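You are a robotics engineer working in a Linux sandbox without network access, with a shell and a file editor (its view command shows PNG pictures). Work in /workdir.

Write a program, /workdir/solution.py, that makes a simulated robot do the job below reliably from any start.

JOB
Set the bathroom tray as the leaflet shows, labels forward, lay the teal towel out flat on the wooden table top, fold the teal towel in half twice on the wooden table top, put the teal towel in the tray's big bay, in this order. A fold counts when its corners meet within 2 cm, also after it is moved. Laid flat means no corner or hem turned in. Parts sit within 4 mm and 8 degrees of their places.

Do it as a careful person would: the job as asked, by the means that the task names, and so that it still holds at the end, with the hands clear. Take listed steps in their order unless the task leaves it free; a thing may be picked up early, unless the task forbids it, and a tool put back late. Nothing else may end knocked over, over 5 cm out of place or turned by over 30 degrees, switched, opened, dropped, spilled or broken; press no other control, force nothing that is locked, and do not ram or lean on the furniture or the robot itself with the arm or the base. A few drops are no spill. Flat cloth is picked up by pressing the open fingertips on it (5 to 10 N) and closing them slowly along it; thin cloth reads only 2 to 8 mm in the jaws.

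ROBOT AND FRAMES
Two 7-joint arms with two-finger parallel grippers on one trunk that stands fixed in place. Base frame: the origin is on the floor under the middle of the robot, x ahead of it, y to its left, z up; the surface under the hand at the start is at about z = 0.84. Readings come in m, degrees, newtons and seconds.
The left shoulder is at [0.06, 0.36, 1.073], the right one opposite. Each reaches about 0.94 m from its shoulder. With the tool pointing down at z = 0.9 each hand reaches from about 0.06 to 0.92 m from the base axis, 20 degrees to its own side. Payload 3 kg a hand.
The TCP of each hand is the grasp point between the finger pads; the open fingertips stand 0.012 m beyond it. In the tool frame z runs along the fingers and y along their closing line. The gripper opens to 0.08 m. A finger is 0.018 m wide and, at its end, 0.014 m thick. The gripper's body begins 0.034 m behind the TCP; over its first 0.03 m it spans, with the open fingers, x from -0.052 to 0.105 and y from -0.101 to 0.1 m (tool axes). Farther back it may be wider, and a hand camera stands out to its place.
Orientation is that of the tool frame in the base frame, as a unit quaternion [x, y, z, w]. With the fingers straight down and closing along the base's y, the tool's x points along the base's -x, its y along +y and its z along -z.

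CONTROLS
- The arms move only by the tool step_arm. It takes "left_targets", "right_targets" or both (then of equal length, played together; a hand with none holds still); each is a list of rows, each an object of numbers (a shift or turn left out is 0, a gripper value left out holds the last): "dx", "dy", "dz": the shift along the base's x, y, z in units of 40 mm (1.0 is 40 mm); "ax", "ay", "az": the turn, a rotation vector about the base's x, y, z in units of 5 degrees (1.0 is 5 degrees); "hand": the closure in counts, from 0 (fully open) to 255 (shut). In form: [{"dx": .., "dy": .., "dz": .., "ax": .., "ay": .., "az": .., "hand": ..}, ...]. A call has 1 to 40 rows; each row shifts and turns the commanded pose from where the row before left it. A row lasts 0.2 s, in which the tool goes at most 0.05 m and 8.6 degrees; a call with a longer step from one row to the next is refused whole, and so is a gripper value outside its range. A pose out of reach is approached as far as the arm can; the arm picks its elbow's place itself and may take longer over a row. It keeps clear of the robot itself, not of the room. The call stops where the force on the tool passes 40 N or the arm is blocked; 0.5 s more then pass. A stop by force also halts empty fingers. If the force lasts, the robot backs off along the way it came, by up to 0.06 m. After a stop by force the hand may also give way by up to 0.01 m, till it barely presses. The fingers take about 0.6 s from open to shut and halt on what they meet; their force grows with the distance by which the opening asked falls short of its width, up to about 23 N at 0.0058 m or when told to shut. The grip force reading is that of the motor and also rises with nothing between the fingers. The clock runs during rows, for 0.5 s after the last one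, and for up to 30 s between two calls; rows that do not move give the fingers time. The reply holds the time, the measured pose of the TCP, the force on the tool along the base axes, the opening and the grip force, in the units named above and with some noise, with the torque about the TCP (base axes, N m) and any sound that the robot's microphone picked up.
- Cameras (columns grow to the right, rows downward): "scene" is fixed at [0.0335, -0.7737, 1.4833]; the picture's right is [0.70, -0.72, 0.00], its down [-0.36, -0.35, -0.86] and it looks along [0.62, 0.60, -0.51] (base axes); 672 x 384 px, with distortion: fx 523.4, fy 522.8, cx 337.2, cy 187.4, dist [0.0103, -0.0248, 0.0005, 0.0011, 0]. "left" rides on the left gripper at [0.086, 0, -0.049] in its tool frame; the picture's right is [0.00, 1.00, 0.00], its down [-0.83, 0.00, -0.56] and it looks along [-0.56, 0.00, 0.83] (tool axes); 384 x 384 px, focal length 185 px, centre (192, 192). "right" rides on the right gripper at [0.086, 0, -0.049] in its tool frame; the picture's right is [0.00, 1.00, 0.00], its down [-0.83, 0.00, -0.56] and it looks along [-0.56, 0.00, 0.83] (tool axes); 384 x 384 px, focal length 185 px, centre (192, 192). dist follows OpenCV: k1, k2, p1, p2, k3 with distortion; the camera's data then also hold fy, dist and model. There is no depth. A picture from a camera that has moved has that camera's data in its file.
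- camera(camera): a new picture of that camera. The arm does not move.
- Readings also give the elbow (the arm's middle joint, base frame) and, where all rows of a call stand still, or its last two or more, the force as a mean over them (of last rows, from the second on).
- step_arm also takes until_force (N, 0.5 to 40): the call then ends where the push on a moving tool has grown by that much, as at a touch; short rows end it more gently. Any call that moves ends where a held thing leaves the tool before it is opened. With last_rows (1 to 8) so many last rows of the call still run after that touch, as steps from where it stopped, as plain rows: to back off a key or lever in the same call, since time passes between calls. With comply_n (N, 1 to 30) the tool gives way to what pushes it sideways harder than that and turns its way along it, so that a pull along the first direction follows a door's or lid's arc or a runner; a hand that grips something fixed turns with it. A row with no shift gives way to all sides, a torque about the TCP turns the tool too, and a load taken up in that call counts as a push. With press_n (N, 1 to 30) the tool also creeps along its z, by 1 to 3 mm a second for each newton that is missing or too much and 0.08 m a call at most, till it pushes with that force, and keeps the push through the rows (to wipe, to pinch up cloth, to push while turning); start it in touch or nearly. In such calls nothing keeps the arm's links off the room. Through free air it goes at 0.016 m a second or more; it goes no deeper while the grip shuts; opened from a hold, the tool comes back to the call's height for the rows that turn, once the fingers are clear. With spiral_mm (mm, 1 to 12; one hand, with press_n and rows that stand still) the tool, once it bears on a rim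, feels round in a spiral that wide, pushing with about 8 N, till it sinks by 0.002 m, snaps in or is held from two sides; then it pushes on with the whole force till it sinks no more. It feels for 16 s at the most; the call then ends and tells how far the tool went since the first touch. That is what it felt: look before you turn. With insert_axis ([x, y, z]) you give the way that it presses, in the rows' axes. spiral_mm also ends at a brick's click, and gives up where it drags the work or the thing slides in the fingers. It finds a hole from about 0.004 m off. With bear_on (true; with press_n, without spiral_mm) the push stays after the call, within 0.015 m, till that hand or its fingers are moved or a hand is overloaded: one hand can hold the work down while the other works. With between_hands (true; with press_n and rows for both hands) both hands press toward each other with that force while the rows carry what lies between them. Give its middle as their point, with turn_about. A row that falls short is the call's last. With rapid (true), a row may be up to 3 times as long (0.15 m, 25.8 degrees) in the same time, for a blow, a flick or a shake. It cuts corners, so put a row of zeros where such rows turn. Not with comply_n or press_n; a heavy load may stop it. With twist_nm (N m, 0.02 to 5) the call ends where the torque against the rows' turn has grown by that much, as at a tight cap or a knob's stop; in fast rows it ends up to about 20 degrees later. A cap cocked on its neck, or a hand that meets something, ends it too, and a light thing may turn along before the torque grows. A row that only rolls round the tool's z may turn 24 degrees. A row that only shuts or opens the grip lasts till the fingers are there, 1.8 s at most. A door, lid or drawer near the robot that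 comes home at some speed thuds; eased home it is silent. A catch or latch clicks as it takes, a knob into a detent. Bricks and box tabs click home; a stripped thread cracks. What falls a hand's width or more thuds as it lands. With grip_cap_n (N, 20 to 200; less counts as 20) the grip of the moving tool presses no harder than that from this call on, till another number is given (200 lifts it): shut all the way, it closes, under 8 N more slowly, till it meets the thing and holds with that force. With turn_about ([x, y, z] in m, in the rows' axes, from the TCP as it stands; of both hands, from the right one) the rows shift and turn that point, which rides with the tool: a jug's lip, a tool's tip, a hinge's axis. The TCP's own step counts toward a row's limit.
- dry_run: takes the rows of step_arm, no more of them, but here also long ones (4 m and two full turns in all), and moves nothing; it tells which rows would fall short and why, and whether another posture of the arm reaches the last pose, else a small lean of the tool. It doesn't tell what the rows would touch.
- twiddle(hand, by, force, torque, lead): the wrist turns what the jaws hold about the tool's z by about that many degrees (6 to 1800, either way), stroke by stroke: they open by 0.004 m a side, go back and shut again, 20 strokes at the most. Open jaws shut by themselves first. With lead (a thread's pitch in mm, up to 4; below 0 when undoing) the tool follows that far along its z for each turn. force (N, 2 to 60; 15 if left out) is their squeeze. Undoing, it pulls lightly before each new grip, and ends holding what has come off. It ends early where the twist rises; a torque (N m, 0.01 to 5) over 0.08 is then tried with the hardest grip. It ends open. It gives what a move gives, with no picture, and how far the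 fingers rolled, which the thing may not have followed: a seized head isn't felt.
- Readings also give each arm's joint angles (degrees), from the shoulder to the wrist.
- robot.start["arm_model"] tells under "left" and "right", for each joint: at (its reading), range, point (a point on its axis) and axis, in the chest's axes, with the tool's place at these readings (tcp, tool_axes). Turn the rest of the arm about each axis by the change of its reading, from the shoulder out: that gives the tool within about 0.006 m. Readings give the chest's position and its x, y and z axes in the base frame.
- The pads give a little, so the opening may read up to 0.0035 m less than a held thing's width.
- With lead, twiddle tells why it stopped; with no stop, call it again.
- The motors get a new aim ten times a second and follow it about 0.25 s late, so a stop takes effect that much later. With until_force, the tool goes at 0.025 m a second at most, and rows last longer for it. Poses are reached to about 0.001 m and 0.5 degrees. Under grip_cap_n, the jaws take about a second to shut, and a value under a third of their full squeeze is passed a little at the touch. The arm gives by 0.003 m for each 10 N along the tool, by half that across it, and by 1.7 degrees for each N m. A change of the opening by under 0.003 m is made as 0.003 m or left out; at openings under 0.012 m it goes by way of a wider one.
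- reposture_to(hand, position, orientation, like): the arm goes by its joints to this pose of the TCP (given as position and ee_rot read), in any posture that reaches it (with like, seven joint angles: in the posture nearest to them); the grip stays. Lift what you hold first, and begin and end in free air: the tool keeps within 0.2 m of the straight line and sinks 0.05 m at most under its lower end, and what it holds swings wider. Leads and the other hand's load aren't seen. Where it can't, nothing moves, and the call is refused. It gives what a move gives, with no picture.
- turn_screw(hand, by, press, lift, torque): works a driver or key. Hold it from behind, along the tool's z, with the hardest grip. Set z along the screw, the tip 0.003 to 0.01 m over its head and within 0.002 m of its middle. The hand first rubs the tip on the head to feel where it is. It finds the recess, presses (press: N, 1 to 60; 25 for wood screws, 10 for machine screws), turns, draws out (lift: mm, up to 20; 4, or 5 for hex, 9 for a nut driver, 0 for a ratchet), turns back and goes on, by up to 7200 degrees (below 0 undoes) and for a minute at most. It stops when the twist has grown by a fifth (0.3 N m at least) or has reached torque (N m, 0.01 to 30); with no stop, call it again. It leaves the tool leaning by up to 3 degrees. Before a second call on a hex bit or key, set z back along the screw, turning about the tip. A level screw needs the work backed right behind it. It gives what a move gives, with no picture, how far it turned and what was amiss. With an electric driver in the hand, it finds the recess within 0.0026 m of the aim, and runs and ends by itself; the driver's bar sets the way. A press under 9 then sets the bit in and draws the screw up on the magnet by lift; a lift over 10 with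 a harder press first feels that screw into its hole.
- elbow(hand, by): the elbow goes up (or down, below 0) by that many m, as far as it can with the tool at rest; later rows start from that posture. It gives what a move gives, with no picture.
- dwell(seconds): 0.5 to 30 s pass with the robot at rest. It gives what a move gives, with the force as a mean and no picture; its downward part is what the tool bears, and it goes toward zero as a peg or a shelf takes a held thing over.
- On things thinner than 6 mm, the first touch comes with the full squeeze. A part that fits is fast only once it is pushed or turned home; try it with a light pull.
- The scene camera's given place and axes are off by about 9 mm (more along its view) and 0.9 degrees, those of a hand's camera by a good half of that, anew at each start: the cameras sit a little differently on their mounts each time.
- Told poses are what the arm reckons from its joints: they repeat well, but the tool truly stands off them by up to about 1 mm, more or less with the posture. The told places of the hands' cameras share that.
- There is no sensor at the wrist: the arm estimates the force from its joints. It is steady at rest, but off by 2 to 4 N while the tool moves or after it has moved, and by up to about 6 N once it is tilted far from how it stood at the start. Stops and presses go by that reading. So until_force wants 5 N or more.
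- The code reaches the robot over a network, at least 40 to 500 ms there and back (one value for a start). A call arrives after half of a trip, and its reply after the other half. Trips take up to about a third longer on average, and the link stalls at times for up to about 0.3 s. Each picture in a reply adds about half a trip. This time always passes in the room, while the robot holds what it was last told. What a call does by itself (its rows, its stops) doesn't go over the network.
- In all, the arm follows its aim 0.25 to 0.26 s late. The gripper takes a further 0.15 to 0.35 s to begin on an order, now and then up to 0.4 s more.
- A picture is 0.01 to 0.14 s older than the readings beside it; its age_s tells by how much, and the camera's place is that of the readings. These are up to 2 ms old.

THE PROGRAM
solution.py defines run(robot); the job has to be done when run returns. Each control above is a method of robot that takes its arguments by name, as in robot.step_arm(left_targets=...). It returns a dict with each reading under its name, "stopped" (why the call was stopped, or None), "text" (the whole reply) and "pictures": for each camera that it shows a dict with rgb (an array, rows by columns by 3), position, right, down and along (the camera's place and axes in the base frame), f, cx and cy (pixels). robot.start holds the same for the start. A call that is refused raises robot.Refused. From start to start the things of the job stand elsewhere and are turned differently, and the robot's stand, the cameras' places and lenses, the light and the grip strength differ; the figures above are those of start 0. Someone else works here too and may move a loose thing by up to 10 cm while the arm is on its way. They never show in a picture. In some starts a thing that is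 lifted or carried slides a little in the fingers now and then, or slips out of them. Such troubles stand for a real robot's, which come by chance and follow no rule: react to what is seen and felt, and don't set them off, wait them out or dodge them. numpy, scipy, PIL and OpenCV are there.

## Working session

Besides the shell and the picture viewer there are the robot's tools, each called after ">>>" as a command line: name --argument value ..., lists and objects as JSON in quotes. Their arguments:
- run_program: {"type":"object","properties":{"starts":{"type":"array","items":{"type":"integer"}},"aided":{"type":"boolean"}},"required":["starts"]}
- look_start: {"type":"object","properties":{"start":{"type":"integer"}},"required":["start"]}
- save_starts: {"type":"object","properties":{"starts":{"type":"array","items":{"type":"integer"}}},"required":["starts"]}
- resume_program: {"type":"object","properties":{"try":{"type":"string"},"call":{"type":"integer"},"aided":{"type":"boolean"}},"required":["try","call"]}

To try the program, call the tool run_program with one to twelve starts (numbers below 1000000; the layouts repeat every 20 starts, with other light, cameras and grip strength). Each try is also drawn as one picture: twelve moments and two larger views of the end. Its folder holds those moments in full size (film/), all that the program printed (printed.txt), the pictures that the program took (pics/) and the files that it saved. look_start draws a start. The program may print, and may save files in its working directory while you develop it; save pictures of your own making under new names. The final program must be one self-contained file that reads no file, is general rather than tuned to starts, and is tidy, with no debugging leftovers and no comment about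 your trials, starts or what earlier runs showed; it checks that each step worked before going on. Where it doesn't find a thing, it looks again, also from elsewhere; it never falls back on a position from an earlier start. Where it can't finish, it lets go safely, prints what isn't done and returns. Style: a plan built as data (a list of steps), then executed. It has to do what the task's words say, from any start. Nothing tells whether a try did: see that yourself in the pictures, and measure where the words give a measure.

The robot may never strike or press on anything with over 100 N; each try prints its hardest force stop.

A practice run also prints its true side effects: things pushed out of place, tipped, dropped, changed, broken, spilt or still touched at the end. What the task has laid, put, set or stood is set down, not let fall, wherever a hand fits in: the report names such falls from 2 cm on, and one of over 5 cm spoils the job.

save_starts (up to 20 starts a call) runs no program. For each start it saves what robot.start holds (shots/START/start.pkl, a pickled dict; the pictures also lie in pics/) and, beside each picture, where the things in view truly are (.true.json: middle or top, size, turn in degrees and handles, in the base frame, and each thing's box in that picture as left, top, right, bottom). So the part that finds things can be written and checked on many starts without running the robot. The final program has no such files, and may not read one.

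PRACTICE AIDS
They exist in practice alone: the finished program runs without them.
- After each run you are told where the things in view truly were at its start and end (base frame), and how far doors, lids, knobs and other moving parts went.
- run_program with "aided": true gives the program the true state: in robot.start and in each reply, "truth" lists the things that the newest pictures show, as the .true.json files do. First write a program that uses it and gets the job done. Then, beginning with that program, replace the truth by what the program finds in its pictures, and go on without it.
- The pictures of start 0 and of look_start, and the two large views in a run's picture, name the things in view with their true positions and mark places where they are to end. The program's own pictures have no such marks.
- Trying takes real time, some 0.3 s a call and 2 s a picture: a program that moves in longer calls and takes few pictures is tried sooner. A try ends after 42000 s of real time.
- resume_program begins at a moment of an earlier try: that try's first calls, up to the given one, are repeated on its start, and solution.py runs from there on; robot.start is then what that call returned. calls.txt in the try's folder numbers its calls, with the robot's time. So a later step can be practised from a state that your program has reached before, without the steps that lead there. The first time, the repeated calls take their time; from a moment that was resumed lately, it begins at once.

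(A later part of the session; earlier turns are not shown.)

```bash
cd /workdir; cat dev/room.py; cat dev/mk.sh dev/full.py dev/dbgw.py dev/e31.py; cat dev/dbg.py; cat dev/e33.py
```

```text
def shell(x, y, up, spacing):
    """Points on the faces of a box, in the tool frame; up counts from the TCP toward the wrist."""
    ticks = [np.linspace(a, b, math.ceil((b - a) / spacing) + 1) for a, b in (x, y, up)]
    grid = np.stack(np.meshgrid(*ticks, indexing="ij"), -1)
    face = np.ones(grid.shape[:3], bool)
    face[1:-1, 1:-1, 1:-1] = False
    return grid[face] * [1, 1, -1]


HAND_BODY = np.vstack([
    shell((-0.021, 0.021), (-0.103, 0.103), (0.034, 0.055), 0.016),
    shell((-0.027, 0.027), (-0.103, 0.103), (0.065, 0.085), 0.016),
    shell((-0.033, 0.033), (-0.103, 0.103), (0.10, 0.18), 0.018),
    shell((-0.052, -0.03), (-0.02, 0.02), (0.038, 0.056), 0.014),
    shell((0.03, 0.11), (-0.018, 0.018), (0.045, 0.09), 0.016),
    solid(*((disc(0.039 if up < 0.12 else 0.046, 16), -up) for up in np.arange(0.07, 0.21, 0.015)))])


def hand_points(*openings):
    """Points on the hand with its fingers at these openings, in the tool frame."""
    finger = np.vstack([shell((-0.009, 0.009), (0.0, 0.014), (-FINGERTIP, 0.008), 0.007),
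                        shell((-0.011, 0.011), (0.006, 0.026), (0.018, 0.034), 0.011)])
    return np.vstack([HAND_BODY] + [(finger + [0.0, opening / 2, 0.0]) * [1, side, 1] for opening in openings for side in (1, -1)])


def block(place, size, rounding=0.0):
    """An upright prism with rounded corners that stands at this place."""
    return np.array([place[0], place[1], place[2] + size[2] / 2, *towards(place[3]), *np.divide(size, 2), rounding])


def clearance(points, blocks):
    """The least distance of the points from the blocks, up to 0.02 m."""
    least, low, high = 0.02, points.min(0), points.max(0)
    for x, y, z, cos, sin, half_x, half_y, half_z, rounding in blocks:
        span = np.array([abs(cos) * half_x + abs(sin) * half_y, abs(sin) * half_x + abs(cos) * half_y, half_z]) + least
        if np.any(low > (x, y, z) + span) or np.any(high < (x, y, z) - span):
            continue
        dx, dy, dz = (points - (x, y, z)).T
        over_x = np.maximum(np.abs(cos * dx + sin * dy) - half_x + rounding, 0.0)
        over_y = np.maximum(np.abs(cos * dy - sin * dx) - half_y + rounding, 0.0)
        beside = np.maximum(np.hypot(over_x, over_y) - rounding, 0.0)
        least = min(least, np.hypot(beside, np.maximum(np.abs(dz) - half_z, 0.0)).min())
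    return least


def pose_clearance(p, points, blocks):
    return clearance(p[:3] + points @ tool_axes(p).T, blocks)


def reachable(hand, p):
    if wrist_distance(hand, p) > WRIST_REACH + 0.003:
        return False
    bend, turn = wrist_angles(hand, p)
    return bend >= 12.0 and -200.0 <= turn <= 116.0


def leg_is_free(hand, a, b, points, blocks, margin):
    stops = math.ceil(np.linalg.norm((b - a)[:3]) / 0.015 + np.linalg.norm((b - a)[3:]) / 9.0)
    return all(wrist_distance(hand, p) <= WRIST_REACH + 0.008 and pose_clearance(p, points, blocks) >= margin
               for p in np.linspace(a, b, stops + 1)[1:])


def bends(start, goal, load, blocks, stops):
    """The stops on the shortest level way on which the load, given by points about its place, keeps clear."""
    nodes = np.vstack([start, stops, goal])
    lengths = np.zeros((len(nodes), len(nodes)))
    for (i, a), (j, b) in itertools.combinations(enumerate(nodes), 2):
        length = np.linalg.norm(b - a)
        line = np.c_[np.linspace(a, b, math.ceil(length / 0.01) + 1), np.zeros(math.ceil(length / 0.01) + 1)]
        room = clearance((line[:, None] + load).reshape(-1, 3), blocks)
        lengths[i, j] = (room >= 0.0045) * (length + 0.02 + 10.0 * max(0.012 - room, 0.0))
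    before = csgraph.dijkstra(lengths, directed=False, indices=0, return_predecessors=True)[1]
    way, node = [], before[-1]
    while node > 0:
        way, node = [nodes[node]] + way, before[node]
    return way


def route(hand, start, goal, points, blocks, load=None, stops=None):
    """The poses of the lowest free way from start to goal, or None. A load is carried round things by way of the stops."""
    margin = 0.009 if load is None else 0.004
    ends = [min(margin, pose_clearance(p, points, blocks) - 0.001) for p in (start, goal)]
    for level in np.arange(min(start[2], goal[2]), max(start[2], goal[2], 1.12) + 0.02, 0.02):
        first, last = (shifted(p, dz=max(level - p[2], 0.0)) for p in (start, goal))
        ways = [[]]
        if load is not None:
            ways = [bends(first[:2], last[:2], load + [0.0, 0.0, level], blocks, stops)]
            ways += sorted(stops[:, None], key=lambda way: np.linalg.norm(way - [start[:2], goal[:2]], axis=1).sum())[:10]
        for way in ways:
            middle = [np.r_[xy, level, between[3:]] for xy, between in zip(way, np.linspace(first, last, len(way) + 2)[1:])]
            path = [start, first, *middle, last, goal]
            margins = [ends[0], *[max(min(ends), 0.003)] * (len(middle) + 1), ends[1]]
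            if all(leg_is_free(hand, a, b, points, blocks, least) for a, b, least in zip(path, path[1:], margins)):
                return [b for a, b in zip(path, path[1:]) if np.any(a != b)] or [goal]
    return None


# Place and size in the tray's frame: its walls and its strip.
TRAY_BLOCKS = (((-0.136, 0.0, 0.0), (0.008, 0.30, TRAY_RIM)), ((0.136, 0.0, 0.0), (0.008, 0.30, TRAY_RIM)),
               ((0.0, -0.146, 0.0), (0.28, 0.008, TRAY_RIM)), ((0.0, 0.101, 0.0), (0.28, 0.098, TRAY_RIM)))
# What the hands keep out of beside the tray: the scale's pan, its body, the tub and the laundry in it.
KEEP_OUT = (((0.264, 0.269, 0.206), (0.324, 0.334, 0.02), 0.0), ((0.264, 0.269, 0.19), (0.29, 0.30, 0.02), 0.0),
            ((0.261, 0.27, 0.0), (0.24, 0.21, 0.16), 0.01),
            ((-0.046, 0.301, 0.0), (0.27, 0.22, 0.098), 0.01), ((-0.04, 0.31, 0.0), (0.2, 0.16, 0.14), 0.05))
#!/bin/bash
cd /workdir; cat dev/core.py dev/see.py dev/find.py dev/room.py dev/tray.py ${X:-} dev/dbg.py dev/dbgt.py "$@" > solution.py; python3 -m py_compile solution.py && wc -l solution.py
def print(*a): log('>>',*a)
_si=Setback.__init__
def _sinit(s,*a):
    _si(s,*a); log('   RAISE',[f.name+':%d'%f.lineno for f in traceback.extract_stack()[-6:-1] if f.name!='g'])
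Setback.__init__=_sinit
wrapm(TraySetter,'check',lambda s,r,p: log('CHECK t%.0f/%.0f'%(s.arms.now['time'],time.time()-_t0),*[terr(p,s.seat(p)) for p in PARTS]))
for _c in (TraySetter,TowelFolder): wrapm(_c,'let_go',None,lambda s: (log('   at',*[np.round(s.arms.pose(h)*[1e3,1e3,1e3,1,1,1]).astype(int) for h in HANDS],*[s.arms.width(h) for h in HANDS]),snap(s.arms,'fail')))
_mp=make_plan
def make_plan(*a):
    P=_mp(*a)
    for s in P[-4:]: s.tries=4
    return P
_c2=Arms.call
def _limit(s,c,**k):
    if time.time()-_t0>7000 and not MOCK: raise RuntimeError('real time is up')
    return _c2(s,c,**k)
Arms.call=_limit
_run=run
def run(robot):
    for t in robot.start.get('truth') or []: TR[t['name']]=t
    try: _run(robot)
    except Exception:
        log(traceback.format_exc())
        if MOCK: raise
    log('END real %.0f'%(time.time()-_t0))
def tw(s,tag):
    t=TR.get('teal towel'); a=s.arms
    log(' p%d'%NP[0],tag,'t%.0f'%a.now['time'],*([' '.join(mm(c) for c in t['own_corners']),t['lies_open']] if t else []))
def _after_look(s,r,*a,**k):
    a_=s.cloth().area; c=s.cloth(FLAT if a_>.075 else STRIP if a_>.048 else PACKET); Q=np.array([q.xy for q in c.quad()]); tw(s,'look')
    log('    quad',' '.join(mm(q) for q in Q),'sides',mm(np.linalg.norm(Q-np.roll(Q,-1,0),axis=1)),'bow %.0f area %.0f'%(1e3*max(abs(depth_inside(Q,xy)) for xy in c.outline),1e4*c.area),c.is_whole,'front %.3f side %.3f'%(s.front,s.side))
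wrapm(TowelFolder,'look',_after_look)
wrapm(Cloth,'tip_offset',lambda s,r,xy: log('  p%d tip'%NP[0],mm(r),'true'+mm(min(xy+r-np.array(TR['teal towel']['own_corners'])[:,:2],key=np.linalg.norm)) if 'teal towel' in TR else ''))
wrapm(Cloth,'hem_offset',lambda s,r,xy,i: log('  p%d hem'%NP[0],mm(xy),'shift %.0f'%(1e3*r)))
wrapm(TowelFolder,'check_held',None,lambda s,hs,*a: log('  held',*[s.arms.width(h) for h in hs],traceback.extract_stack()[-3].name,'t%.0f'%s.arms.now['time']))
for _n in ('drag_open','take_corner','hang_and_lay','tow','trail','fold_once','fold_twice','stow','let_go'): wrapm(TowelFolder,_n,None,lambda s,*a,_n=_n: log(_n.upper()))
wrapm(Arms,'touch',lambda s,r,p,f,**k: f==7 and log('  stretch',r,np.linalg.norm(s.pose('left')[:2]-s.pose('right')[:2])))
MOCK='m_start' in os.getcwd()
if MOCK:
    def _poly(kind,least=0.0045):
        def f(s,*a):
            r=s.arms.robot; r.front=x=s.setter.tray[0]-.185; y=s.side-.036; r.least=least
            R=lambda x0,x1,y0,y1:[(x0,y0),(x0,y1),(x1,y1),(x1,y0)]; b=s.setter.tray[:2]+(0,-.046)
            r.poly={'heap':[(x+.02,y-.18),(x+.2,y-.375),(x+.3,y-.28),(x+.27,y-.16),(x+.12,y-.09)],'drag':R(x-.07,min(x+.34,.62 if x<.3 else .7),y-.01,y-.3),'flat':R(x+.03,x+.32,y,y-.412),'strip':R(x+.175,x+.32,y,y-.412),'packet':R(x+.175,x+.32,y-.202,y-.412),'bay':R(b[0]-.105,b[0]+.105,b[1]+.072,b[1]-.072)}[kind]
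        return f
    wrapm(TowelFolder,'lay_flat',None,_poly('heap')); wrapm(TowelFolder,'drag_open',None,_poly('drag')); wrapm(TowelFolder,'hang_and_lay',None,_poly('flat'))
    wrapm(TowelFolder,'pinch',None,lambda s,*a: (k:={'fold_once':('strip',.005),'fold_twice':('packet',.009),'stow':('bay',.014)}.get(next((f.name for f in traceback.extract_stack() if f.name in ('fold_once','fold_twice','stow')),''))) and _poly(*k)(s))
wrapm(TowelFolder,'pinch',None,lambda s,P,*a: log('  pinch',*[np.round(p.pose*[1e3,1e3,1e3,1,1,1]).astype(int) for p in P.values()]))
wrapm(TowelFolder,'take',None,lambda s,g: log('TAKE','top' if g.pinches['left'].doubt else 'short' if g.short else 'long',*[mm(t.pose[:2]) for t in g.pinches.values()]))
import re,glob
def restore(a):
    E=Eyes(a); T=TraySetter(a,E); W=TowelFolder(a,E,T); T.busy='left'
    for f in sorted(glob.glob('/workdir/runs/0[2-9]*_start%d/log.txt'%START)):
        for l in open(f):
            if l.startswith('tray '):
                h=l.split()[1]; t,m=[np.array(eval(x)) for x in re.findall(r'\[[^\]]*\]',l)]
                if h not in E.mounts: E.mounts[h]=m; T.tray=T.first_tray=t
    T.places={p:tplace(p) for p in PARTS}
    return E,T,W
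def make_plan(setter,folder):
    return [Step("lay the towel flat", folder.lay_flat, folder.lies_flat, folder.let_go, 1),
        Step("fold the towel once", folder.fold_once, partial(folder.lies, STRIP), folder.let_go, 1),
        Step("fold the towel again", folder.fold_twice, partial(folder.lies, PACKET), folder.let_go, 2)]
@guarded
def run(a):
    E,T,W=restore(a); log('CHECK')
    a.travel(REST)
    if not MOCK:
        t=T.next_transfer(ORANGE); T.use(t.hand); T.go(t.hand,backed(t.take.pose),t.part.opening); T.take(t); T.set_down(t,T.carry(t)); T.park()
    else: E.mounts['right']=np.zeros(6)
    _on=T.on_tray; T.on_tray=lambda p: _on(p)-((0.0,0.31,0.006,0.0) if p[3]==180.0 else 0.0)
    execute(make_plan(T,W)); log('END')

# ---- debugging only
import time, os, pickle, traceback
_log=open('log.txt','a'); _t0=time.time(); START=int(os.getcwd().split('start')[-1].split('_')[0])
def log(*a):
    _log.write(' '.join(str(np.round(x,4).tolist()) if isinstance(x,np.ndarray) else ('%.4g'%x if isinstance(x,float) else str(x)) for x in a)+'\n'); _log.flush()
STD=('position','ee_rot','ft_force','moment','width','gripper_force','joint angles','elbow','joints allow','chest','time','mean force','stops so far')
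_call=Arms.call; TR={}; NP=[0]
def _dcall(s,control,**k):
    r=_call(s,control,**k)
    for t in r.get('truth') or []: TR[t['name']]=t
    if control!='camera':
        n=[l[:210] for l in r['text'].split('\n') if l and not any(x in l.split(':')[0] for x in STD)]
        n=[l for l in n if 'changed by as much as was asked' not in l]
        if n: log('   NOTE',n,'w',r['left_width'],r['right_width'])
        for h in HANDS:
            q=r[h+'_joint angles']
            if h+'_targets' in k and (q[6]>116 or q[6]<-206): log('   JOINTS',h,q)
    return r
Arms.call=_dcall
def mm(c): return '('+' '.join('%d'%round(1000*x) for x in c)+')'
def towel(a,tag):
    t=TR['teal towel']
    log(tag,'t%.0f/%.0f'%(a.now['time'],time.time()-_t0),'w',a.width('left'),a.width('right'),' '.join(mm(c) for c in t['own_corners']),t['lies_open'],t['top_z'])
    return np.array(t['own_corners'])
def snap(a,tag,cam='scene'):
    p=a.call('camera',camera=cam)['pictures'][cam]; NP[0]+=1
    cv2.imwrite('s%02d_%s.png'%(NP[0],tag),p['rgb'][:,:,::-1]); return p
def guarded(f):
    def run(robot):
        for t in robot.start.get('truth') or []: TR[t['name']]=t
        a=Arms(robot)
        try: f(a)
        except Setback as e: log('SETBACK',e,[f.name+':%d'%f.lineno for f in traceback.extract_tb(e.__traceback__)][2:],a.pose('left'),a.pose('right')); snap(a,'fail')
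        except Exception:
            log(traceback.format_exc())
            if 'm_start' in os.getcwd(): raise
    return run
@guarded
def run(a):
    R0=pose((.456,-.578),.857,147,(-15,10)); L0=pose((.306,-.429),.857,-77,(3,-11))
    def q(h): return np.round(a.now[h+'_joint angles']).astype(int)
    def trial(tag,L,like=None,R=R0):
        try:
            a.travel({'left':REST['left'],'right':in_reach('right',pose((.559,-.431),1.16,0.0,LOOK_DOWN))},opening=.08,rest=1)
            a.straighten('left',ELBOW_OUT)
            a.call('reposture_to',hand='right',position=list(a.now['right_position']),orientation=list(a.now['right_ee_rot']),like=[-5,13,0,86,-4,114,-7])
            if like:
                a.travel({'right':shifted(R,dz=.17)},rest=1); q0=q('right')
                a.call('reposture_to',hand='right',position=list(a.now['right_position']),orientation=list(a.now['right_ee_rot']),like=like); log('   ',q0,'->',q('right'))
            a.travel({h:[in_reach(h,shifted(p,dz=z)) for z in (.17,.06)] for h,p in (('left',L),('right',R))},opening=.047,rest=1)
            m1=a.miss('left',in_reach('left',shifted(L,dz=.06)))[0]
            a.move({'left':shifted(L,dz=.012),'right':shifted(R,dz=.012)},step=.025,rest=1)
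            log(tag,'miss %.0f %.0f'%(1e3*m1,1e3*a.miss('left',shifted(L,dz=.012))[0]),q('left'),q('right'))
        except Setback as e: log(tag,'SETBACK z %.3f'%a.pose('left')[2],q('left'),q('right'))
        try: a.move({h:in_reach(h,shifted(a.pose(h),.03,0,1.03-a.pose(h)[2])) for h in HANDS})
        except Setback as e: log('  rise',e)
    a.travel(REST)
    trial('base',L0); trial('old',shifted(L0,.003,.003))
    for like in ([-25,5,0,132,0,57,-150],[0,-5,-28,132,0,57,-150],[25,-15,-55,132,-10,57,-150]):
        trial('like%d'%like[0],L0,like); trial(' -8',in_reach('left',shifted(L0,-.008,-.008)),like)
    trial('lean',in_reach('left',pose(L0,.857,-105,(-4,-13))))
    trial('tip',in_reach('left',pose((.307,-.418),.857,-77,(2,-9))))
    trial('l2',pose((.319,-.367),.857,-7,(-6,1)),None,shifted(R0,0,.05)); trial('l2-15',pose((.304,-.367),.857,-7,(-6,1)),None,shifted(R0,0,.05))
```

```bash
cd /workdir; python3 dev/st.py 57; python3 dev/st1.py 57; cat dev/st.py
```

```text
57:1001 FOLD 0.0109 0.0073 -2 |   8   2 | u  -4  -3 -18 v  13  12  13 z 26 max 22
57:1001 STOW 0.0133 0.0123 -1 |  | u  -1   8  -6 v  11  10   9 z 19 max 14
57:1004 FOLD 0.0085 0.0077 -4 |   8   1 | u  -4  -4 -19 v   5   3   5 z 24 max 19
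57:1004 STOW 0.0163 0.0138 -4 |  | u   3  11  -5 v   4   2   3 z 17 max 16
57:1007 FOLD 0.0084 0.0077 -2 |  17   4 | u -11 -14 -14 v  10   7   4 z 16 max 15
57:1007 STOW 0.014 0.0126 -8 |  | u   3  -3  -3 v   6   6   1 z 17 max  7
57:1010 FOLD 0.0088 0.0072 -1 |  10   6 | u  -9 -14 -25 v  12   9   8 z 18 max 26
57:1010 STOW 0.0124 0.012 -7 |  | u  -1  -5  -7 v   5   6  -1 z 19 max  8
57:1013 FOLD 0.0074 0.007 -3 |   9   3 | u -10  -2 -16 v  11   6   7 z 18 max 17
57:1013 STOW 0.0149 0.0125 -4 |  | u   0   0 -18 v   9   8  13 z 18 max 22
57:1019 FOLD 0.0129 0.0119 -2 |   7   3 | u  -6  -8 -19 v  12  11   9 z 22 max 21
57:1019 STOW 0.0155 0.0122 -3 |  | u   5   3  -6 v   9   8  11 z 19 max 12
57:1040 FOLD 0.0087 0.0069 -2 |  16   1 | u  -2  -8 -15 v   7  11  11 z 21 max 18
57:1040 STOW 0.0177 0.0135 -3 |  | u   1  -1  -7 v  -1   5   6 z 16 max 10
57:1045 FOLD 0.013 0.0081 -0 |  12   4 | u  -2 -10 -24 v  10   6   3 z 19 max 24
57:1045 STOW 0.0186 0.0133 -3 |  | u   3   1 -17 v   0   0   5 z 31 max 20
57:1049 FOLD 0.0078 0.007 -2 |  11   0 | u  -2  -6 -20 v   8   8  10 z 16 max 22
57:1049 STOW 0.0148 0.0137 -5 |  | u   7  12  -1 v   7   7   7 z 17 max 13
57:1051 FOLD 0.0126 0.0117 -1 |   7   1 | u   0  -2 -15 v  10   7   8 z 22 max 17
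57:1051 STOW 0.015 0.0129 -4 |  | u  10   7  -3 v   2   2   5 z 19 max 13
57:1054 FOLD 0.0116 0.0099 -3 |   8   0 | u  -3  -6 -23 v  10   9  11 z 25 max 25
57:1054 STOW 0.0172 0.0129 -2 |  | u  15  13   3 v   1   4   4 z 22 max 15
57:1001 flat n 411 f 412 l 293 r 296 seen n 409 f 414 z 3 3 3 3 | strip n 401 f 414 lead 8 -5 dx 2 11 z 13 17 mv [0 1] [-2 -1] lean [0, 0] [0, 0] 5.6/5.3
57:1004 flat n 410 f 412 l 295 r 295 seen n 407 f 412 z 3 3 3 5 | strip n 401 f 415 lead 8 -6 dx 1 4 z 13 16 mv [-2  2] [ 1 -1] lean [0, 0] [0, 0] 4.5/6.0
57:1007 flat n 416 f 407 l 291 r 294 seen n 415 f 406 z 3 3 10 3 | strip n 386 f 413 lead 17 -10 dx 4 10 z 13 18 mv [-15   5] [-1 -1] lean [0, 0] [0, 0] 6.6/6.3
57:1010 flat n 411 f 407 l 295 r 295 seen n 406 f 406 z 3 3 3 4 | strip n 391 f 411 lead 10 -10 dx 6 10 z 11 18 mv [-4  3] [ 0 -1] lean [0, 0] [0, 0] 6.0/5.6
57:1013 flat n 409 f 409 l 295 r 293 seen n 406 f 406 z 3 3 10 4 | strip n 393 f 413 lead 9 -11 dx 3 8 z 12 21 mv [-5  2] [ 0 -2] lean [0, 0] [0, 0] 6.7/4.3
57:1019 flat n 413 f 408 l 293 r 295 seen n 411 f 411 z 3 3 3 3 | strip n 396 f 409 lead 7 -6 dx 3 12 z 13 16 mv [-1  1] [0 0] lean [0, 0] [0, 0] 5.9/4.3
57:1040 flat n 410 f 410 l 295 r 298 seen n 411 f 409 z 3 3 3 3 | strip n 394 f 412 lead 16 -2 dx 1 6 z 16 12 mv [-3  1] [ 0 -1] lean [0, 0] [0, 0] 6.3/6.9
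57:1045 flat n 411 f 409 l 295 r 293 seen n 408 f 410 z 3 3 3 3 | strip n 398 f 412 lead 12 -2 dx 4 9 z 13 13 mv [-3  2] [ 1 -1] lean [0, 0] [0, 0] 4.9/4.6
57:1049 flat n 410 f 411 l 294 r 294 seen n 408 f 408 z 3 3 8 5 | strip n 399 f 413 lead 11 -3 dx 0 7 z 12 19 mv [-2  1] [-1 -1] lean [0, 0] [0, 0] 6.2/4.7
57:1051 flat n 411 f 411 l 294 r 298 seen n 409 f 413 z 3 3 3 4 | strip n 406 f 413 lead 7 0 dx 1 9 z 13 16 mv [0 1] [-2 -1] lean [0, 0] [0, 0] 5.7/6.0
57:1054 flat n 415 f 410 l 295 r 296 seen n 413 f 408 z 3 3 3 4 | strip n 401 f 413 lead 8 -4 dx 0 10 z 14 13 mv [-2  2] [-2 -1] lean [0, 0] [0, 0] 4.4/6.1
import re,glob,sys,numpy as np
for f in sorted(sum([glob.glob('/workdir/runs/0%s*/log.txt'%a) for a in sys.argv[1:]],[])):
    globals().pop('O',0); st=None; last=None; ws=[]; hem=""
    for l in open(f):
        if l.strip().isupper() and l[0]!=' ' and len(l.split())==1: st=l.strip(); ws=[]; hem=''
        elif l.startswith('  held'): ws.append(l.split()[1])
        elif ' hem ' in l: hem=l.split()[-1]
        elif ' look t' in l:
            C=[[int(x) for x in m.split()] for m in re.findall(r'\(([-\d ]+)\)',l)]
            if len(C)!=4: continue
            C=np.array([c+[843]*(3-len(c)) for c in C],float)
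            if st=='SMOOTH': ws=['','']
            if st in('FOLD_TWICE','STOW','SMOOTH') and last is not None and ws:
                if st=='FOLD_TWICE':
                    L=np.argsort(-last[:,1]); a,b=sorted(L[:2],key=lambda k:last[k,2]); c,d=sorted(L[2:],key=lambda k:last[k,2]); O=[c,d,b,a]; pre='%3d %3d'%tuple((last[b]-last[a])[[1,0]]*[-1,1])
                elif st=='STOW' and 'O' not in dir(): O=list(np.argsort(last[:,2]))
                def rel(C):
                    u=np.array([0,-1.]) if st=='FOLD_TWICE' else np.array([1.,0]); v=np.array([-u[1],u[0]]); D=C[O]-C[O[0]]
                    return 'u %3d %3d %3d v %3d %3d %3d z %2d'%(*(D[1:,:2]@u),*(D[1:,:2]@v),D[:,2].max())+' max %2d'%max(np.linalg.norm((p-q)[:2]) for p in C for q in C)
                print(f.split('/')[-2][1:].replace('_start',':'),st[:4],ws[0],ws[-1],hem,'|',pre if st=='FOLD_TWICE' else '','|',rel(C))
            last=C; st=None
```

```bash
cd /workdir; sed -n '/^TAKE/,$p' runs/057_start1056/log.txt | cut -c1-220 | head -120
```

```text
TAKE short (306 -429) (456 -578)
  straighten left [-50.7, -47.9, 17.3, 142.2, 12.4, 84.3, -50.5] [22.3, -56.4, -31.9, 140.9, -26.4, 91.0, -7.4]
  straighten right [-20.4, 13.3, 16.1, 86.7, -6.1, 114.3, -4.3] [-5.8, 12.9, -0.6, 86.8, -3.6, 114.0, -6.9]
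   NOTE ['left hand out of reach, approached as far as the arm can: row 14 (row 14: the arm would meet the other arm; short by 0.012 m and 0.0 degrees)', 'stopped in row 15 (left hand): the arm was blocked (arm near the 
   RAISE ['aim:1774', 'hover:1768', 'travel:179', 'move:175', 'play:192']
>> setback: lay the towel flat: stopped in row 15 (left hand): the arm was blocked (arm near the other arm); the commanded pose is now the measured one
   at [309, -429, 978, -77, 3, -11] [457, -580, 976, 147, -15, 10] 0.047 0.0466
LET_GO
 p55 look t456 (541 -348 843) (467 -422 843) (289 -402 843) (469 -599 843) 0.35
    quad (294 -402) (406 -567) (568 -446) (552 -334) sides (199 202 113 266) bow 58 area 388 True front 0.272 side -0.191
TAKE short (306 -429) (456 -578)
  straighten left [-11.4, -46.7, -10.7, 142.7, -8.0, 83.3, -27.9] [22.1, -57.0, -31.6, 141.1, -26.4, 90.9, -7.0]
   NOTE ['left hand out of reach, approached as far as the arm can: row 14 (row 14: the arm would meet the other arm; short by 0.012 m and 0.0 degrees)'] w 0.047 0.0466
   RAISE ['take:1862', 'aim:1774', 'hover:1770', 'check:218']
>> setback: lay the towel flat: the left hand fell short of its goal
   at [306, -428, 931, -76, 3, -11] [455, -578, 917, 147, -15, 10] 0.047 0.0466
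LET_GO
 p57 look t473 (541 -348 843) (467 -422 843) (289 -402 843) (469 -599 843) 0.35
    quad (295 -402) (408 -568) (567 -449) (551 -334) sides (200 199 116 265) bow 56 area 388 True front 0.272 side -0.191
TOW
  pinch [459, -558, 855, 90, 0, 0]
  held 0.0034 pinch t482
TRAIL
 p58 look t496 (416 -343 843) (415 -293 843) (430 -566 843) (423 -694 843) 0.56
    quad (357 -261) (399 -687) (424 -693) (528 -283) sides (428 25 424 172) bow 50 area 658 True front 0.272 side -0.191
TAKE top (495 -293) (416 -660)
  straighten left [-22.1, -45.3, -3.1, 142.6, -2.4, 82.7, -33.9] [22.1, -56.3, -31.9, 140.8, -26.2, 91.0, -7.4]
  straighten right [-6.4, 13.0, 0.1, 86.5, -3.9, 114.0, -6.9] [-6.4, 13.0, 0.1, 86.5, -4.0, 114.0, -7.0]
  pinch [495, -293, 855, -105, 0, 0] [416, -660, 855, 75, 0, 0]
  held 0.004 0.0073 pinch t510
HANG_AND_LAY
  held 0.0029 0.0044 carry t513
  stretch False 0.3809
   NOTE ['stopped in row 11 (left hand): the held thing left the tool; the commanded pose is now the measured one'] w 0.0002 0.0042
   RAISE ['hang_and_lay:1923', 'carry_hem:1833', 'carry:1809', 'move:175', 'play:192']
>> setback: lay the towel flat: stopped in row 11 (left hand): the held thing left the tool; the commanded pose is now the measured one
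   at [362, -249, 1053, -90, -2, 0] [363, -622, 1053, 90, -1, 0] 0.0002 0.0042
LET_GO
TRAIL
 p60 look t541 (449 -320 843) (381 -243 843) (449 -511 843) (415 -678 843) 0.48
    quad (353 -221) (365 -640) (426 -691) (493 -260) sides (419 79 436 145) bow 35 area 558 True front 0.272 side -0.191
TAKE top (461 -281) (414 -659)
  straighten right [-7.8, 13.1, 1.6, 86.3, -4.1, 114.4, -6.7] [-7.8, 13.2, 1.6, 86.2, -4.0, 114.5, -6.8]
  pinch [461, -281, 855, -99, 0, 0] [414, -659, 855, 81, 0, 0]
  held 0.0082 0.0071 pinch t552
HANG_AND_LAY
  held 0.0069 0.0048 carry t555
  stretch False 0.3825
  held 0.0065 0.0048 carry t564
 p62 look t578 (527 -244 843) (492 -231 843) (332 -583 843) (597 -640 844) 0.74
    quad (477 -183) (334 -585) (609 -649) (609 -222) sides (427 283 427 138) bow 38 area 895 True front 0.272 side -0.191
TAKE long (593 -245) (591 -616)
  p63 tip (-1 -15) true(81 8)
  p64 tip (-5 13) true(8 5)
  pinch [591, -260, 858, -96, 3, -4] [587, -603, 855, 103, 0, 0]
  held 0.0065 0.0086 pinch t593
HANG_AND_LAY
  held 0.0038 0.0078 carry t597
  stretch False 0.3803
  held 0.0038 0.0073 carry t605
 p66 look t619 (567 -248 843) (440 -193 843) (338 -576 843) (596 -637 843) 0.78
    quad (423 -190) (339 -577) (615 -648) (618 -217) sides (396 285 431 197) bow 20 area 943 True front 0.272 side -0.191
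TAKE top (587 -237) (587 -617)
  pinch [587, -237, 856, -90, 1, -1] [587, -617, 855, 90, 0, 0]
  held 0.0063 0.0071 pinch t631
HANG_AND_LAY
  held 0.0032 0.0063 carry t634
  stretch False 0.3797
  held 0.0034 0.0061 carry t643
 p68 look t653 (514 -257 842) (443 -193 849) (338 -577 843) (591 -641 843) 0.74
    quad (439 -187) (339 -578) (611 -650) (603 -215) sides (404 281 435 167) bow 11 area 893 True front 0.272 side -0.191
TAKE top (570 -242) (584 -617)
  pinch [570, -242, 855, -89, 0, 0] [584, -617, 855, 91, 0, 0]
  held 0.0065 0.0069 pinch t668
HANG_AND_LAY
  held 0.0046 0.0063 carry t672
  stretch False 0.3811
  held 0.0044 0.0046 carry t680
 p70 look t692 (489 -255 843) (473 -193 843) (346 -580 843) (580 -655 843) 0.72
    quad (470 -183) (348 -582) (598 -660) (613 -226) sides (417 262 434 150) bow 11 area 865 True front 0.272 side -0.191
TAKE long (596 -249) (590 -626)
  p71 tip (3 -5) true(127 24)
  p72 tip (-3 -4) true(15 -9)
  pinch [598, -254, 858, -99, 4, -5] [587, -630, 855, 84, 0, 0]
  held 0.0063 0.0059 pinch t707
HANG_AND_LAY
  held 0.0042 0.0055 carry t711
  stretch False 0.3808
  held 0.0042 0.0055 carry t720
 p73 look t732 (491 -250 843) (472 -214 843) (347 -588 843) (587 -649 843) 0.72
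    quad (468 -183) (349 -589) (603 -654) (601 -214) sides (424 263 441 136) bow 24 area 877 True front 0.272 side -0.191
TAKE long (586 -238) (594 -619)
  p74 tip (0 -8) true(110 29)
  p75 tip (-1 -1) true(15 -6)
  pinch [586, -246, 856, -94, 1, -2] [593, -620, 855, 87, 0, 0]
  held 0.0073 0.0065 pinch t746
HANG_AND_LAY
  held 0.0061 0.0053 carry t750
  stretch False 0.3821
  held 0.0046 0.0053 carry t760
 p77 look t775 (524 -255 843) (447 -193 843) (350 -590 843) (590 -652 843) 0.73
    quad (446 -191) (351 -591) (605 -659) (603 -217) sides (412 263 443 159) bow 11 area 875 True front 0.272 side -0.191
   RAISE ['_run_code:88', '<module>:74', 'run:2213', 'run:2090', 'execute:2074']
>> setback: lay the towel flat: it did not come out right
   at [341, 500, 1180, -10, 0, 0] [582, -429, 1159, 0, -34, 0] 0.0798 0.08
LET_GO
 p80 look t780 (524 -255 843) (447 -193 843) (350 -590 843) (590 -652 843) 0.73
    quad (446 -193) (351 -591) (606 -659) (605 -216) sides (410 263 443 160) bow 10 area 874 True front 0.272 side -0.191
  straighten left [25.2, -58.0, -33.6, 140.5, -27.8, 92.4, -5.0] [-26.0, -45.1, -0.6, 142.4, -0.1, 82.8, -35.9]
  straighten right [112.2, 53.0, -152.1, 141.3, 21.9, 88.6, -60.7] [-25.9, -45.1, -0.5, 142.3, -0.2, 83.0, -36.0]
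>> not done: lay the towel flat, fold the towel once, fold the towel again, put the towel in the bay
END real 5230
```

```bash
cd /workdir; cat dev/tray.py | sed -n 1,330p
```

```text
REST = {"left": pose((0.34, 0.50), 1.18, -10.0), "right": pose((0.34, -0.50), 1.18, 10.0)}
LOOK_DOWN = (-34.0, 0.0)
# From where each camera looks at the tray: the TCP's place in the tray's frame, its height and its yaw.
TRAY_VIEWS = {"left": (((-0.04, 0.0), 1.08, 0.0), ((0.0, 0.03), 1.10, -100.0), ((0.03, -0.06), 1.10, -185.0)),
              "right": (((-0.03, -0.05), 1.09, 10.0), ((0.02, -0.06), 1.10, 130.0), ((-0.05, 0.05), 1.04, 80.0))}
# The yaws and heights from which the left camera faces the two edges of a label that is turned forward.
LABEL_VIEWS = ((65.0, 1.0), (-60.0, 1.08))
CARRY_GAP = 0.013
ASKEW_DOUBT = 0.12
RIGHTING_PITCHES = (0, 20, -20, 45, -45, -60, 68)
# The places of a three-cornered lattice round a seat, the nearest first.
NUDGES = np.array(sorted((a * towards(0.0) + b * towards(60.0) for a in range(-3, 4) for b in range(-3, 4)), key=np.linalg.norm)[1:37])


class Eyes:
    """Takes pictures with the hands' cameras and keeps what is known of the errors of their mounts."""

    def __init__(self, arms):
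        self.arms = arms
        self.mounts = {}

    def look(self, hand):
        picture = self.arms.call("camera", camera=hand)["pictures"][hand]
        return View(picture, self.arms.now[hand + "_position"], self.arms.axes(hand), self.arms.width(hand),
                    self.mounts.get(hand, np.zeros(6)))


@dataclass
class Hold:
    """A pose in which a hand holds a part, with the room that it takes and the loose parts that are in its way."""
    pose: np.ndarray
    sweep: np.ndarray
    blockers: list
    cost: float

    @property
    def burden(self):
        return self.cost + 3.0 * len(self.blockers)


@dataclass
class Transfer:
    """How a hand takes a part at one place and sets it down at another."""
    hand: str
    part: Part
    goal: np.ndarray
    take: Hold
    put: Hold
    cost: float
    slides: bool = False

    @property
    def blockers(self):
        return [part for part in PARTS if part in self.take.blockers + self.put.blockers]


def backed(p, distance=None):
    """The pose, drawn back along the fingers; by default till they are clear of what they held."""
    if distance is None:
        distance = 0.04 if np.linalg.norm(p[4:]) > 10.0 else 0.075
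    return shifted(p, *(-tool_axes(p)[:, 2] * distance))


def leaned_with(hand, p, place):
    """The pose of a hand that holds an upright part, when the part lies askew at this place instead."""
    turn = leaning(place[4:])
    return pose_of(place[:3] + turn @ (p[:3] - place[:3]), turn @ tool_axes(p), easy_yaw(hand, place, p[3]))


def part_block(part, place):
    if is_askew(place):
        frame = np.r_[place[:3], heading(place[4:])]
        corners = local(np.vstack(part.solids(place)), frame)
        low, size = corners.min(0), np.ptp(corners, axis=0)
        return block((*placed(np.array([low + size * (0.5, 0.5, 0.0)]), frame)[0], frame[3]), size, 0.005)
    return block(place, part.size, 0.005 if part.kind == "bar" else part.size[0] / 2)


class TraySetter:
    """Finds the tray and the parts, and sets each part into its seat."""

    def __init__(self, arms, eyes):
        self.arms, self.eyes = arms, eyes
        self.tray = self.first_tray = None
        self.places = {}
        self.unsure = set()
        self.busy = "right"
        self.way_back = []
        self.checked = False

    # What is where

    def on_tray(self, place):
        return np.r_[placed(np.array([place[:3]], float), self.tray)[0], place[3] + self.tray[3]]

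    def seat(self, part):
        return self.on_tray(part.seat)

    def is_on_strip(self, place):
        return local(place[:3], self.tray)[0, 1] > 0.06

    def ground(self, xy):
        return TABLE + TRAY_FLOOR * (depth_inside(TRAY_OUTLINE, local(np.r_[xy[:2], 0.0], self.tray)[0]) > 0.0)

    def floor_under(self, part, xy):
        return self.seat(part)[2] if np.linalg.norm(xy[:2] - self.seat(part)[:2]) < 0.012 else self.ground(xy)

    def knows_all(self):
        return len(self.places) == len(PARTS)

    def is_seated(self, part, closely=False):
        """Whether the part sits as the job asks; or closely, with room left for errors of sight."""
        if is_askew(self.places[part]):
            return False
        error = self.places[part] - self.seat(part)
        turn = {"bottle": wrap(error[3]), "bar": wrap(error[3], 180.0)}.get(part.kind, 0.0)
        if closely:
            return np.linalg.norm(error[:3]) < (0.003 if part is SOAP else 0.0045) and abs(turn) <= 4.5
        return np.linalg.norm(error[:3]) < 0.0055 and abs(turn) <= 7.0

    def blocks(self, without=(), tray=True):
        if self.tray is None:
            return []
        blocks = [block((*placed(np.array([at]), self.first_tray)[0], self.first_tray[3]), size, rounding)
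                  for at, size, rounding in KEEP_OUT]
        blocks += [block(self.on_tray((*at, 0.0)), size) for at, size in TRAY_BLOCKS if tray]
        return blocks + [part_block(part, place) for part, place in self.places.items() if part not in without]

    def hidden(self, views, part, place=None):
        """For each view, the pixels of the other parts that may hide this one or be taken for it."""
        def matters(view, other, there):
            if place is None or other.colour == part.colour:
                return True
            nearer = np.linalg.norm((there - view.origin[[0, 1, 2, 2]])[:2]) < np.linalg.norm(place[:2] - view.origin[:2])
            return there[2] > place[2] + 0.002 or nearer and there[2] + other.height > place[2] + 0.4 * part.height + 0.015

        return [view.mask(*(corners for other, there in self.places.items() if other is not part and matters(view, other, there)
                            for corners in other.solids(there))) for view in views]

    def fits(self, views, part, places, window):
        """For each rough place: the part's likeness there, the sharpness of its edges, its fitted place and what hides it."""
        for place in places:
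            place = np.r_[place[:2], self.floor_under(part, place), place[3]]
            hidden = self.hidden(views, part, place)
            place, sharpness = fit_part(views, part, place, hidden, window)
            yield likeness(views, part, place, hidden), sharpness, place, hidden

    def adopt(self, views, part, fits, turn=None):
        """Takes the best fit for the part's place, if it is good enough. A label that is not seen keeps the given turn."""
        fits = [fit for fit in fits if fit[0] > 0.4 and fit[0] + fit[1] > 1.35]
        if not fits:
            return False
        place, hidden = max(fits, key=lambda fit: fit[0] + fit[1])[2:]
        if is_askew(place) and part.kind != "bar":
            place[3] = heading(place[4:])
        elif part.kind == "bottle":
            facing, seen = label_heading(views, part, place, hidden)
            place[3] = facing if seen or turn is None else turn
            for hole in map(self.seat, (ORANGE, GREEN, PINK)):
                if np.linalg.norm(place[:2] - hole[:2]) < 0.008:
                    place[:2] = hole[:2]
        self.places[part] = place
        return True

    def locate(self, views, part, near, window=0.003):
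        """Looks for the part within a window round this place; tells whether it was found."""
        return self.adopt(views, part, self.fits(views, part, [near], window), near[3])

    def search(self, views, part, last):
        """Looks for the part all over and where it last was, and askew too if it may have fallen; tells whether it was found."""
        chart, hidden = Chart(self.tray[:2] + (-0.19, -0.42), self.tray[:2] + (0.26, 0.135), 0.002), self.hidden(views, part)
        fits = list(self.fits(views, part, spot_part(views, part, chart, TABLE + 0.003, hidden), 0.012))
        if last is not None:
            fits += self.fits(views, part, [last], 0.003)
        if last is not None or all(like < 0.6 for like, *_ in fits):
            for place in spot_askew(views, part, chart, hidden):
                place, sharpness = fit_askew(views, part, place, hidden)
                if np.linalg.norm(place[4:]) > 12.0 or place[2] - self.floor_under(part, place) > 0.012:
                    fits.append((likeness(views, part, place, hidden), sharpness - ASKEW_DOUBT, place, hidden))
        return self.adopt(views, part, fits)

    def confirm(self, hand, part):
        """Looks for the part at its known place, from where the hand is. A hand that leans far has no view of it, and goes by touch."""
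        lean = np.linalg.norm(self.arms.pose(hand)[4:])
        return lean > 30.0 or self.locate([self.eyes.look(hand)], part, self.places[part], 0.012 if lean < 15.0 else 0.003)

    # Moving about

    def use(self, hand):
        """Gets the other hand out of the way."""
        self.rest(other_than(hand))
        self.busy = hand

    def rest(self, hand):
        if self.arms.miss(hand, REST[hand])[0] > 0.01:
            self.go(hand, REST[hand], 0.08)
        self.arms.straighten(hand, ELBOW_UP)

    def park(self):
        for hand in (self.busy, other_than(self.busy)):
            self.rest(hand)

    def go(self, hand, goal, opening):
        way = route(hand, self.arms.pose(hand), goal, hand_points(max(opening, self.arms.width(hand))), self.blocks())
        if way is None:
            raise Setback(f"the {hand} hand has no free way")
        self.arms.travel({hand: way}, opening=opening, rest=1)
        self.arms.check(hand, goal)

    def view_tray(self, hand):
        """Pictures of the tray from several sides; they give its place and the error of this camera's mount."""
        self.use(hand)
        views, known = [], self.tray
        if hand == "left":
            for xy in ((0.50, 0.06), (0.50, -0.15), (0.50, 0.27)):
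                self.go(hand, in_reach(hand, pose(xy if self.tray is None else self.tray[:2] - (0.0, 0.05), 1.17, 0.0, LOOK_DOWN)), 0.08)
                views = [self.eyes.look(hand)]
                tray = spot_tray(views[0])
                if tray is not None:
                    break
            else:
                raise Setback("the tray was not found")
            self.tray = tray
            self.first_tray = tray if self.first_tray is None else self.first_tray
        for xy, z, yaw in TRAY_VIEWS[hand]:
            at = self.on_tray((*xy, 0.0, yaw))
            self.go(hand, in_reach(hand, pose(at, z, at[3])), 0.08)
            views.append(self.eyes.look(hand))
        if hand in self.eyes.mounts:
            tray = fit_tray(views, self.tray)[0]
            moved = np.linalg.norm((tray - known)[:2]) > 0.002 or abs(tray[3] - known[3]) > 0.8
            self.tray = tray if moved else known
            return views
        tray, mount, met = fit_tray(views, self.tray, np.zeros(6))
        if met < 0.6:
            raise Setback("the tray's holes were not made out")
        self.tray, self.eyes.mounts[hand] = tray, mount
        if np.linalg.norm(tray[:2] - self.first_tray[:2]) < 0.02:
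            self.first_tray = tray
        return views

    def survey(self):
        """Finds the tray and all the parts; those that stood on the tray are first sought where it has taken them."""
        before = self.tray
        views, known = self.view_tray("left"), self.places
        for place in known.values():
            on_tray = local(place[:3], before)[0]
            if depth_inside(TRAY_OUTLINE, on_tray) > 0.0:
                place[:4] = self.on_tray((*on_tray, place[3] - before[3]))
        covered = [part for part, top in ((DISH, SOAP), (MUG, COVER)) if top in known and self.is_seated(top)]
        self.places = {part: known[part] for part in covered}
        try:
            for part in PARTS:
                if part in known and part not in (*covered, *self.unsure) and self.locate(views, part, known[part]):
                    # A label on the strip has been read from nearer by; from here only a large turn tells.
                    if part.kind == "bottle" and self.is_on_strip(known[part]) and abs(wrap(self.places[part][3] - known[part][3])) < 9.0:
                        self.places[part][3] = known[part][3]
            for part in PARTS:
                if part not in self.places and not self.search(views, part, known.get(part)):
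                    raise Setback(f"the {part.name} was not found")
        finally:
            self.places = known | self.places
        self.unsure = {part for part, place in self.places.items() if is_askew(place)}

    # Planning

    def holds(self, hand, part, place, pitch, offsets, on_top=False):
        """The holds on the part at this place, by their yaw against its turn; on its top, the fingers are shut."""
        under = [other for other, there in self.places.items() if np.linalg.norm(there[:2] - place[:2]) < 0.01]
        loose = [other for other in self.places if other not in (part, *under) and not self.is_on_strip(self.places[other])]
        fixed = self.blocks((part, *loose, *under), tray=not self.is_on_strip(place) or pitch != 0 or is_askew(place))
        points, found = hand_points(0.0) if on_top else hand_points(part.held, part.opening), {}
        z = place[2] + (part.top + FINGERTIP if on_top else part.grip)
        for offset in offsets:
            yaw = easy_yaw(hand, place, place[3] + offset)
            p = pose(place[:2] - 0.004 * int(pitch / 41) * towards(yaw), z, yaw, pitch * towards(yaw))
            if is_askew(place):
                p = leaned_with(hand, p, place)
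            way = [p, (p + backed(p)) / 2, backed(p), shifted(p, dz=0.034)]
            if np.linalg.norm(p[4:]) > 72.0 or not all(reachable(hand, q) for q in way):
                continue
            sweep = np.vstack([q[:3] + points @ tool_axes(q).T for q in way])
            if sweep[:, 2].min() < self.ground(p) + 0.001:
                continue
            rooms = {other: clearance(sweep, [part_block(other, self.places[other])]) for other in loose}
            blockers = [other for other in loose if rooms[other] < 0.004]
            room = min([clearance(sweep, fixed)] + [rooms[other] for other in loose if other not in blockers])
            if room >= 0.003:
                bend, turn = wrist_angles(hand, p)
                strain = abs(turn + 45.0) / 400 + max(abs(turn + 45.0) - 135.0, 0.0) / 20 + max(24.0 - bend, 0.0) / 12
                lean = np.linalg.norm(p[4:]) / 60 + 4.0 * abs(tool_axes(p)[2, 1])
                found[offset] = Hold(p, sweep, blockers, 4e4 * max(0.012 - room, 0.0) ** 2 + strain + lean)
        return found

    def plan(self, part, goal, hands, pitches=(0,), any_turn=False):
        """The best transfer of the part to the goal, or None."""
        place, options = self.places[part], []
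        for (rank, hand), pitch in itertools.product(enumerate(hands), pitches):
            takes = self.holds(hand, part, place, pitch, part.offsets(15))
            puts = self.holds(hand, part, goal, pitch, part.offsets(15) if takes else ())
            for (offset, take), (other, put) in itertools.product(takes.items(), puts.items()):
                turn = put.pose[3] - take.pose[3]
                cost = take.cost + put.cost + 1.0 * rank + 3.0 * len({*take.blockers, *put.blockers})
                cost += (abs(turn) + abs(take.pose[3] - self.arms.pose(hand)[3])) / 300
                if part.kind == "bottle":
                    cost += abs(abs(wrap(offset - 180)) - 45) / 120 + abs(wrap(other - offset)) / 10
                if any_turn or part.kind != "bottle" or other == offset:
                    options.append(Transfer(hand, part, goal if is_askew(place) else np.r_[goal[:3], place[3] + turn], take, put, cost))
        return min(options, key=lambda option: option.cost, default=None)

    def onward(self, part):
        """The transfer that takes the part toward its seat.

        The scale leaves no room over the far holes: a bottle goes into the near hole first, and on with the hand leaning."""
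        if part.kind != "bottle":
            return self.plan(part, self.seat(part), ("right", "left"))
        place, near_hole = self.places[part], self.seat(PINK)
        pitches = (0, 25, 35, 40, 45, 50) if self.is_on_strip(place) else (0,)
        if self.is_on_strip(place) and abs(wrap(place[3] - near_hole[3])) < 20.0:
            transfer = self.plan(part, self.seat(part), HANDS, pitches)
            if transfer:
                return transfer
        if any(other is not part and np.linalg.norm(there[:2] - near_hole[:2]) < 0.01 for other, there in self.places.items()):
            raise Setback(f"the {part.name} cannot be brought to its hole any more")
        return self.plan(part, near_hole, HANDS, pitches, any_turn=True)

    def aside(self, part, needs=()):
        """A transfer of the part to a spot in or beside the bay where it is clear of the first need, and of the others if it can be."""
```

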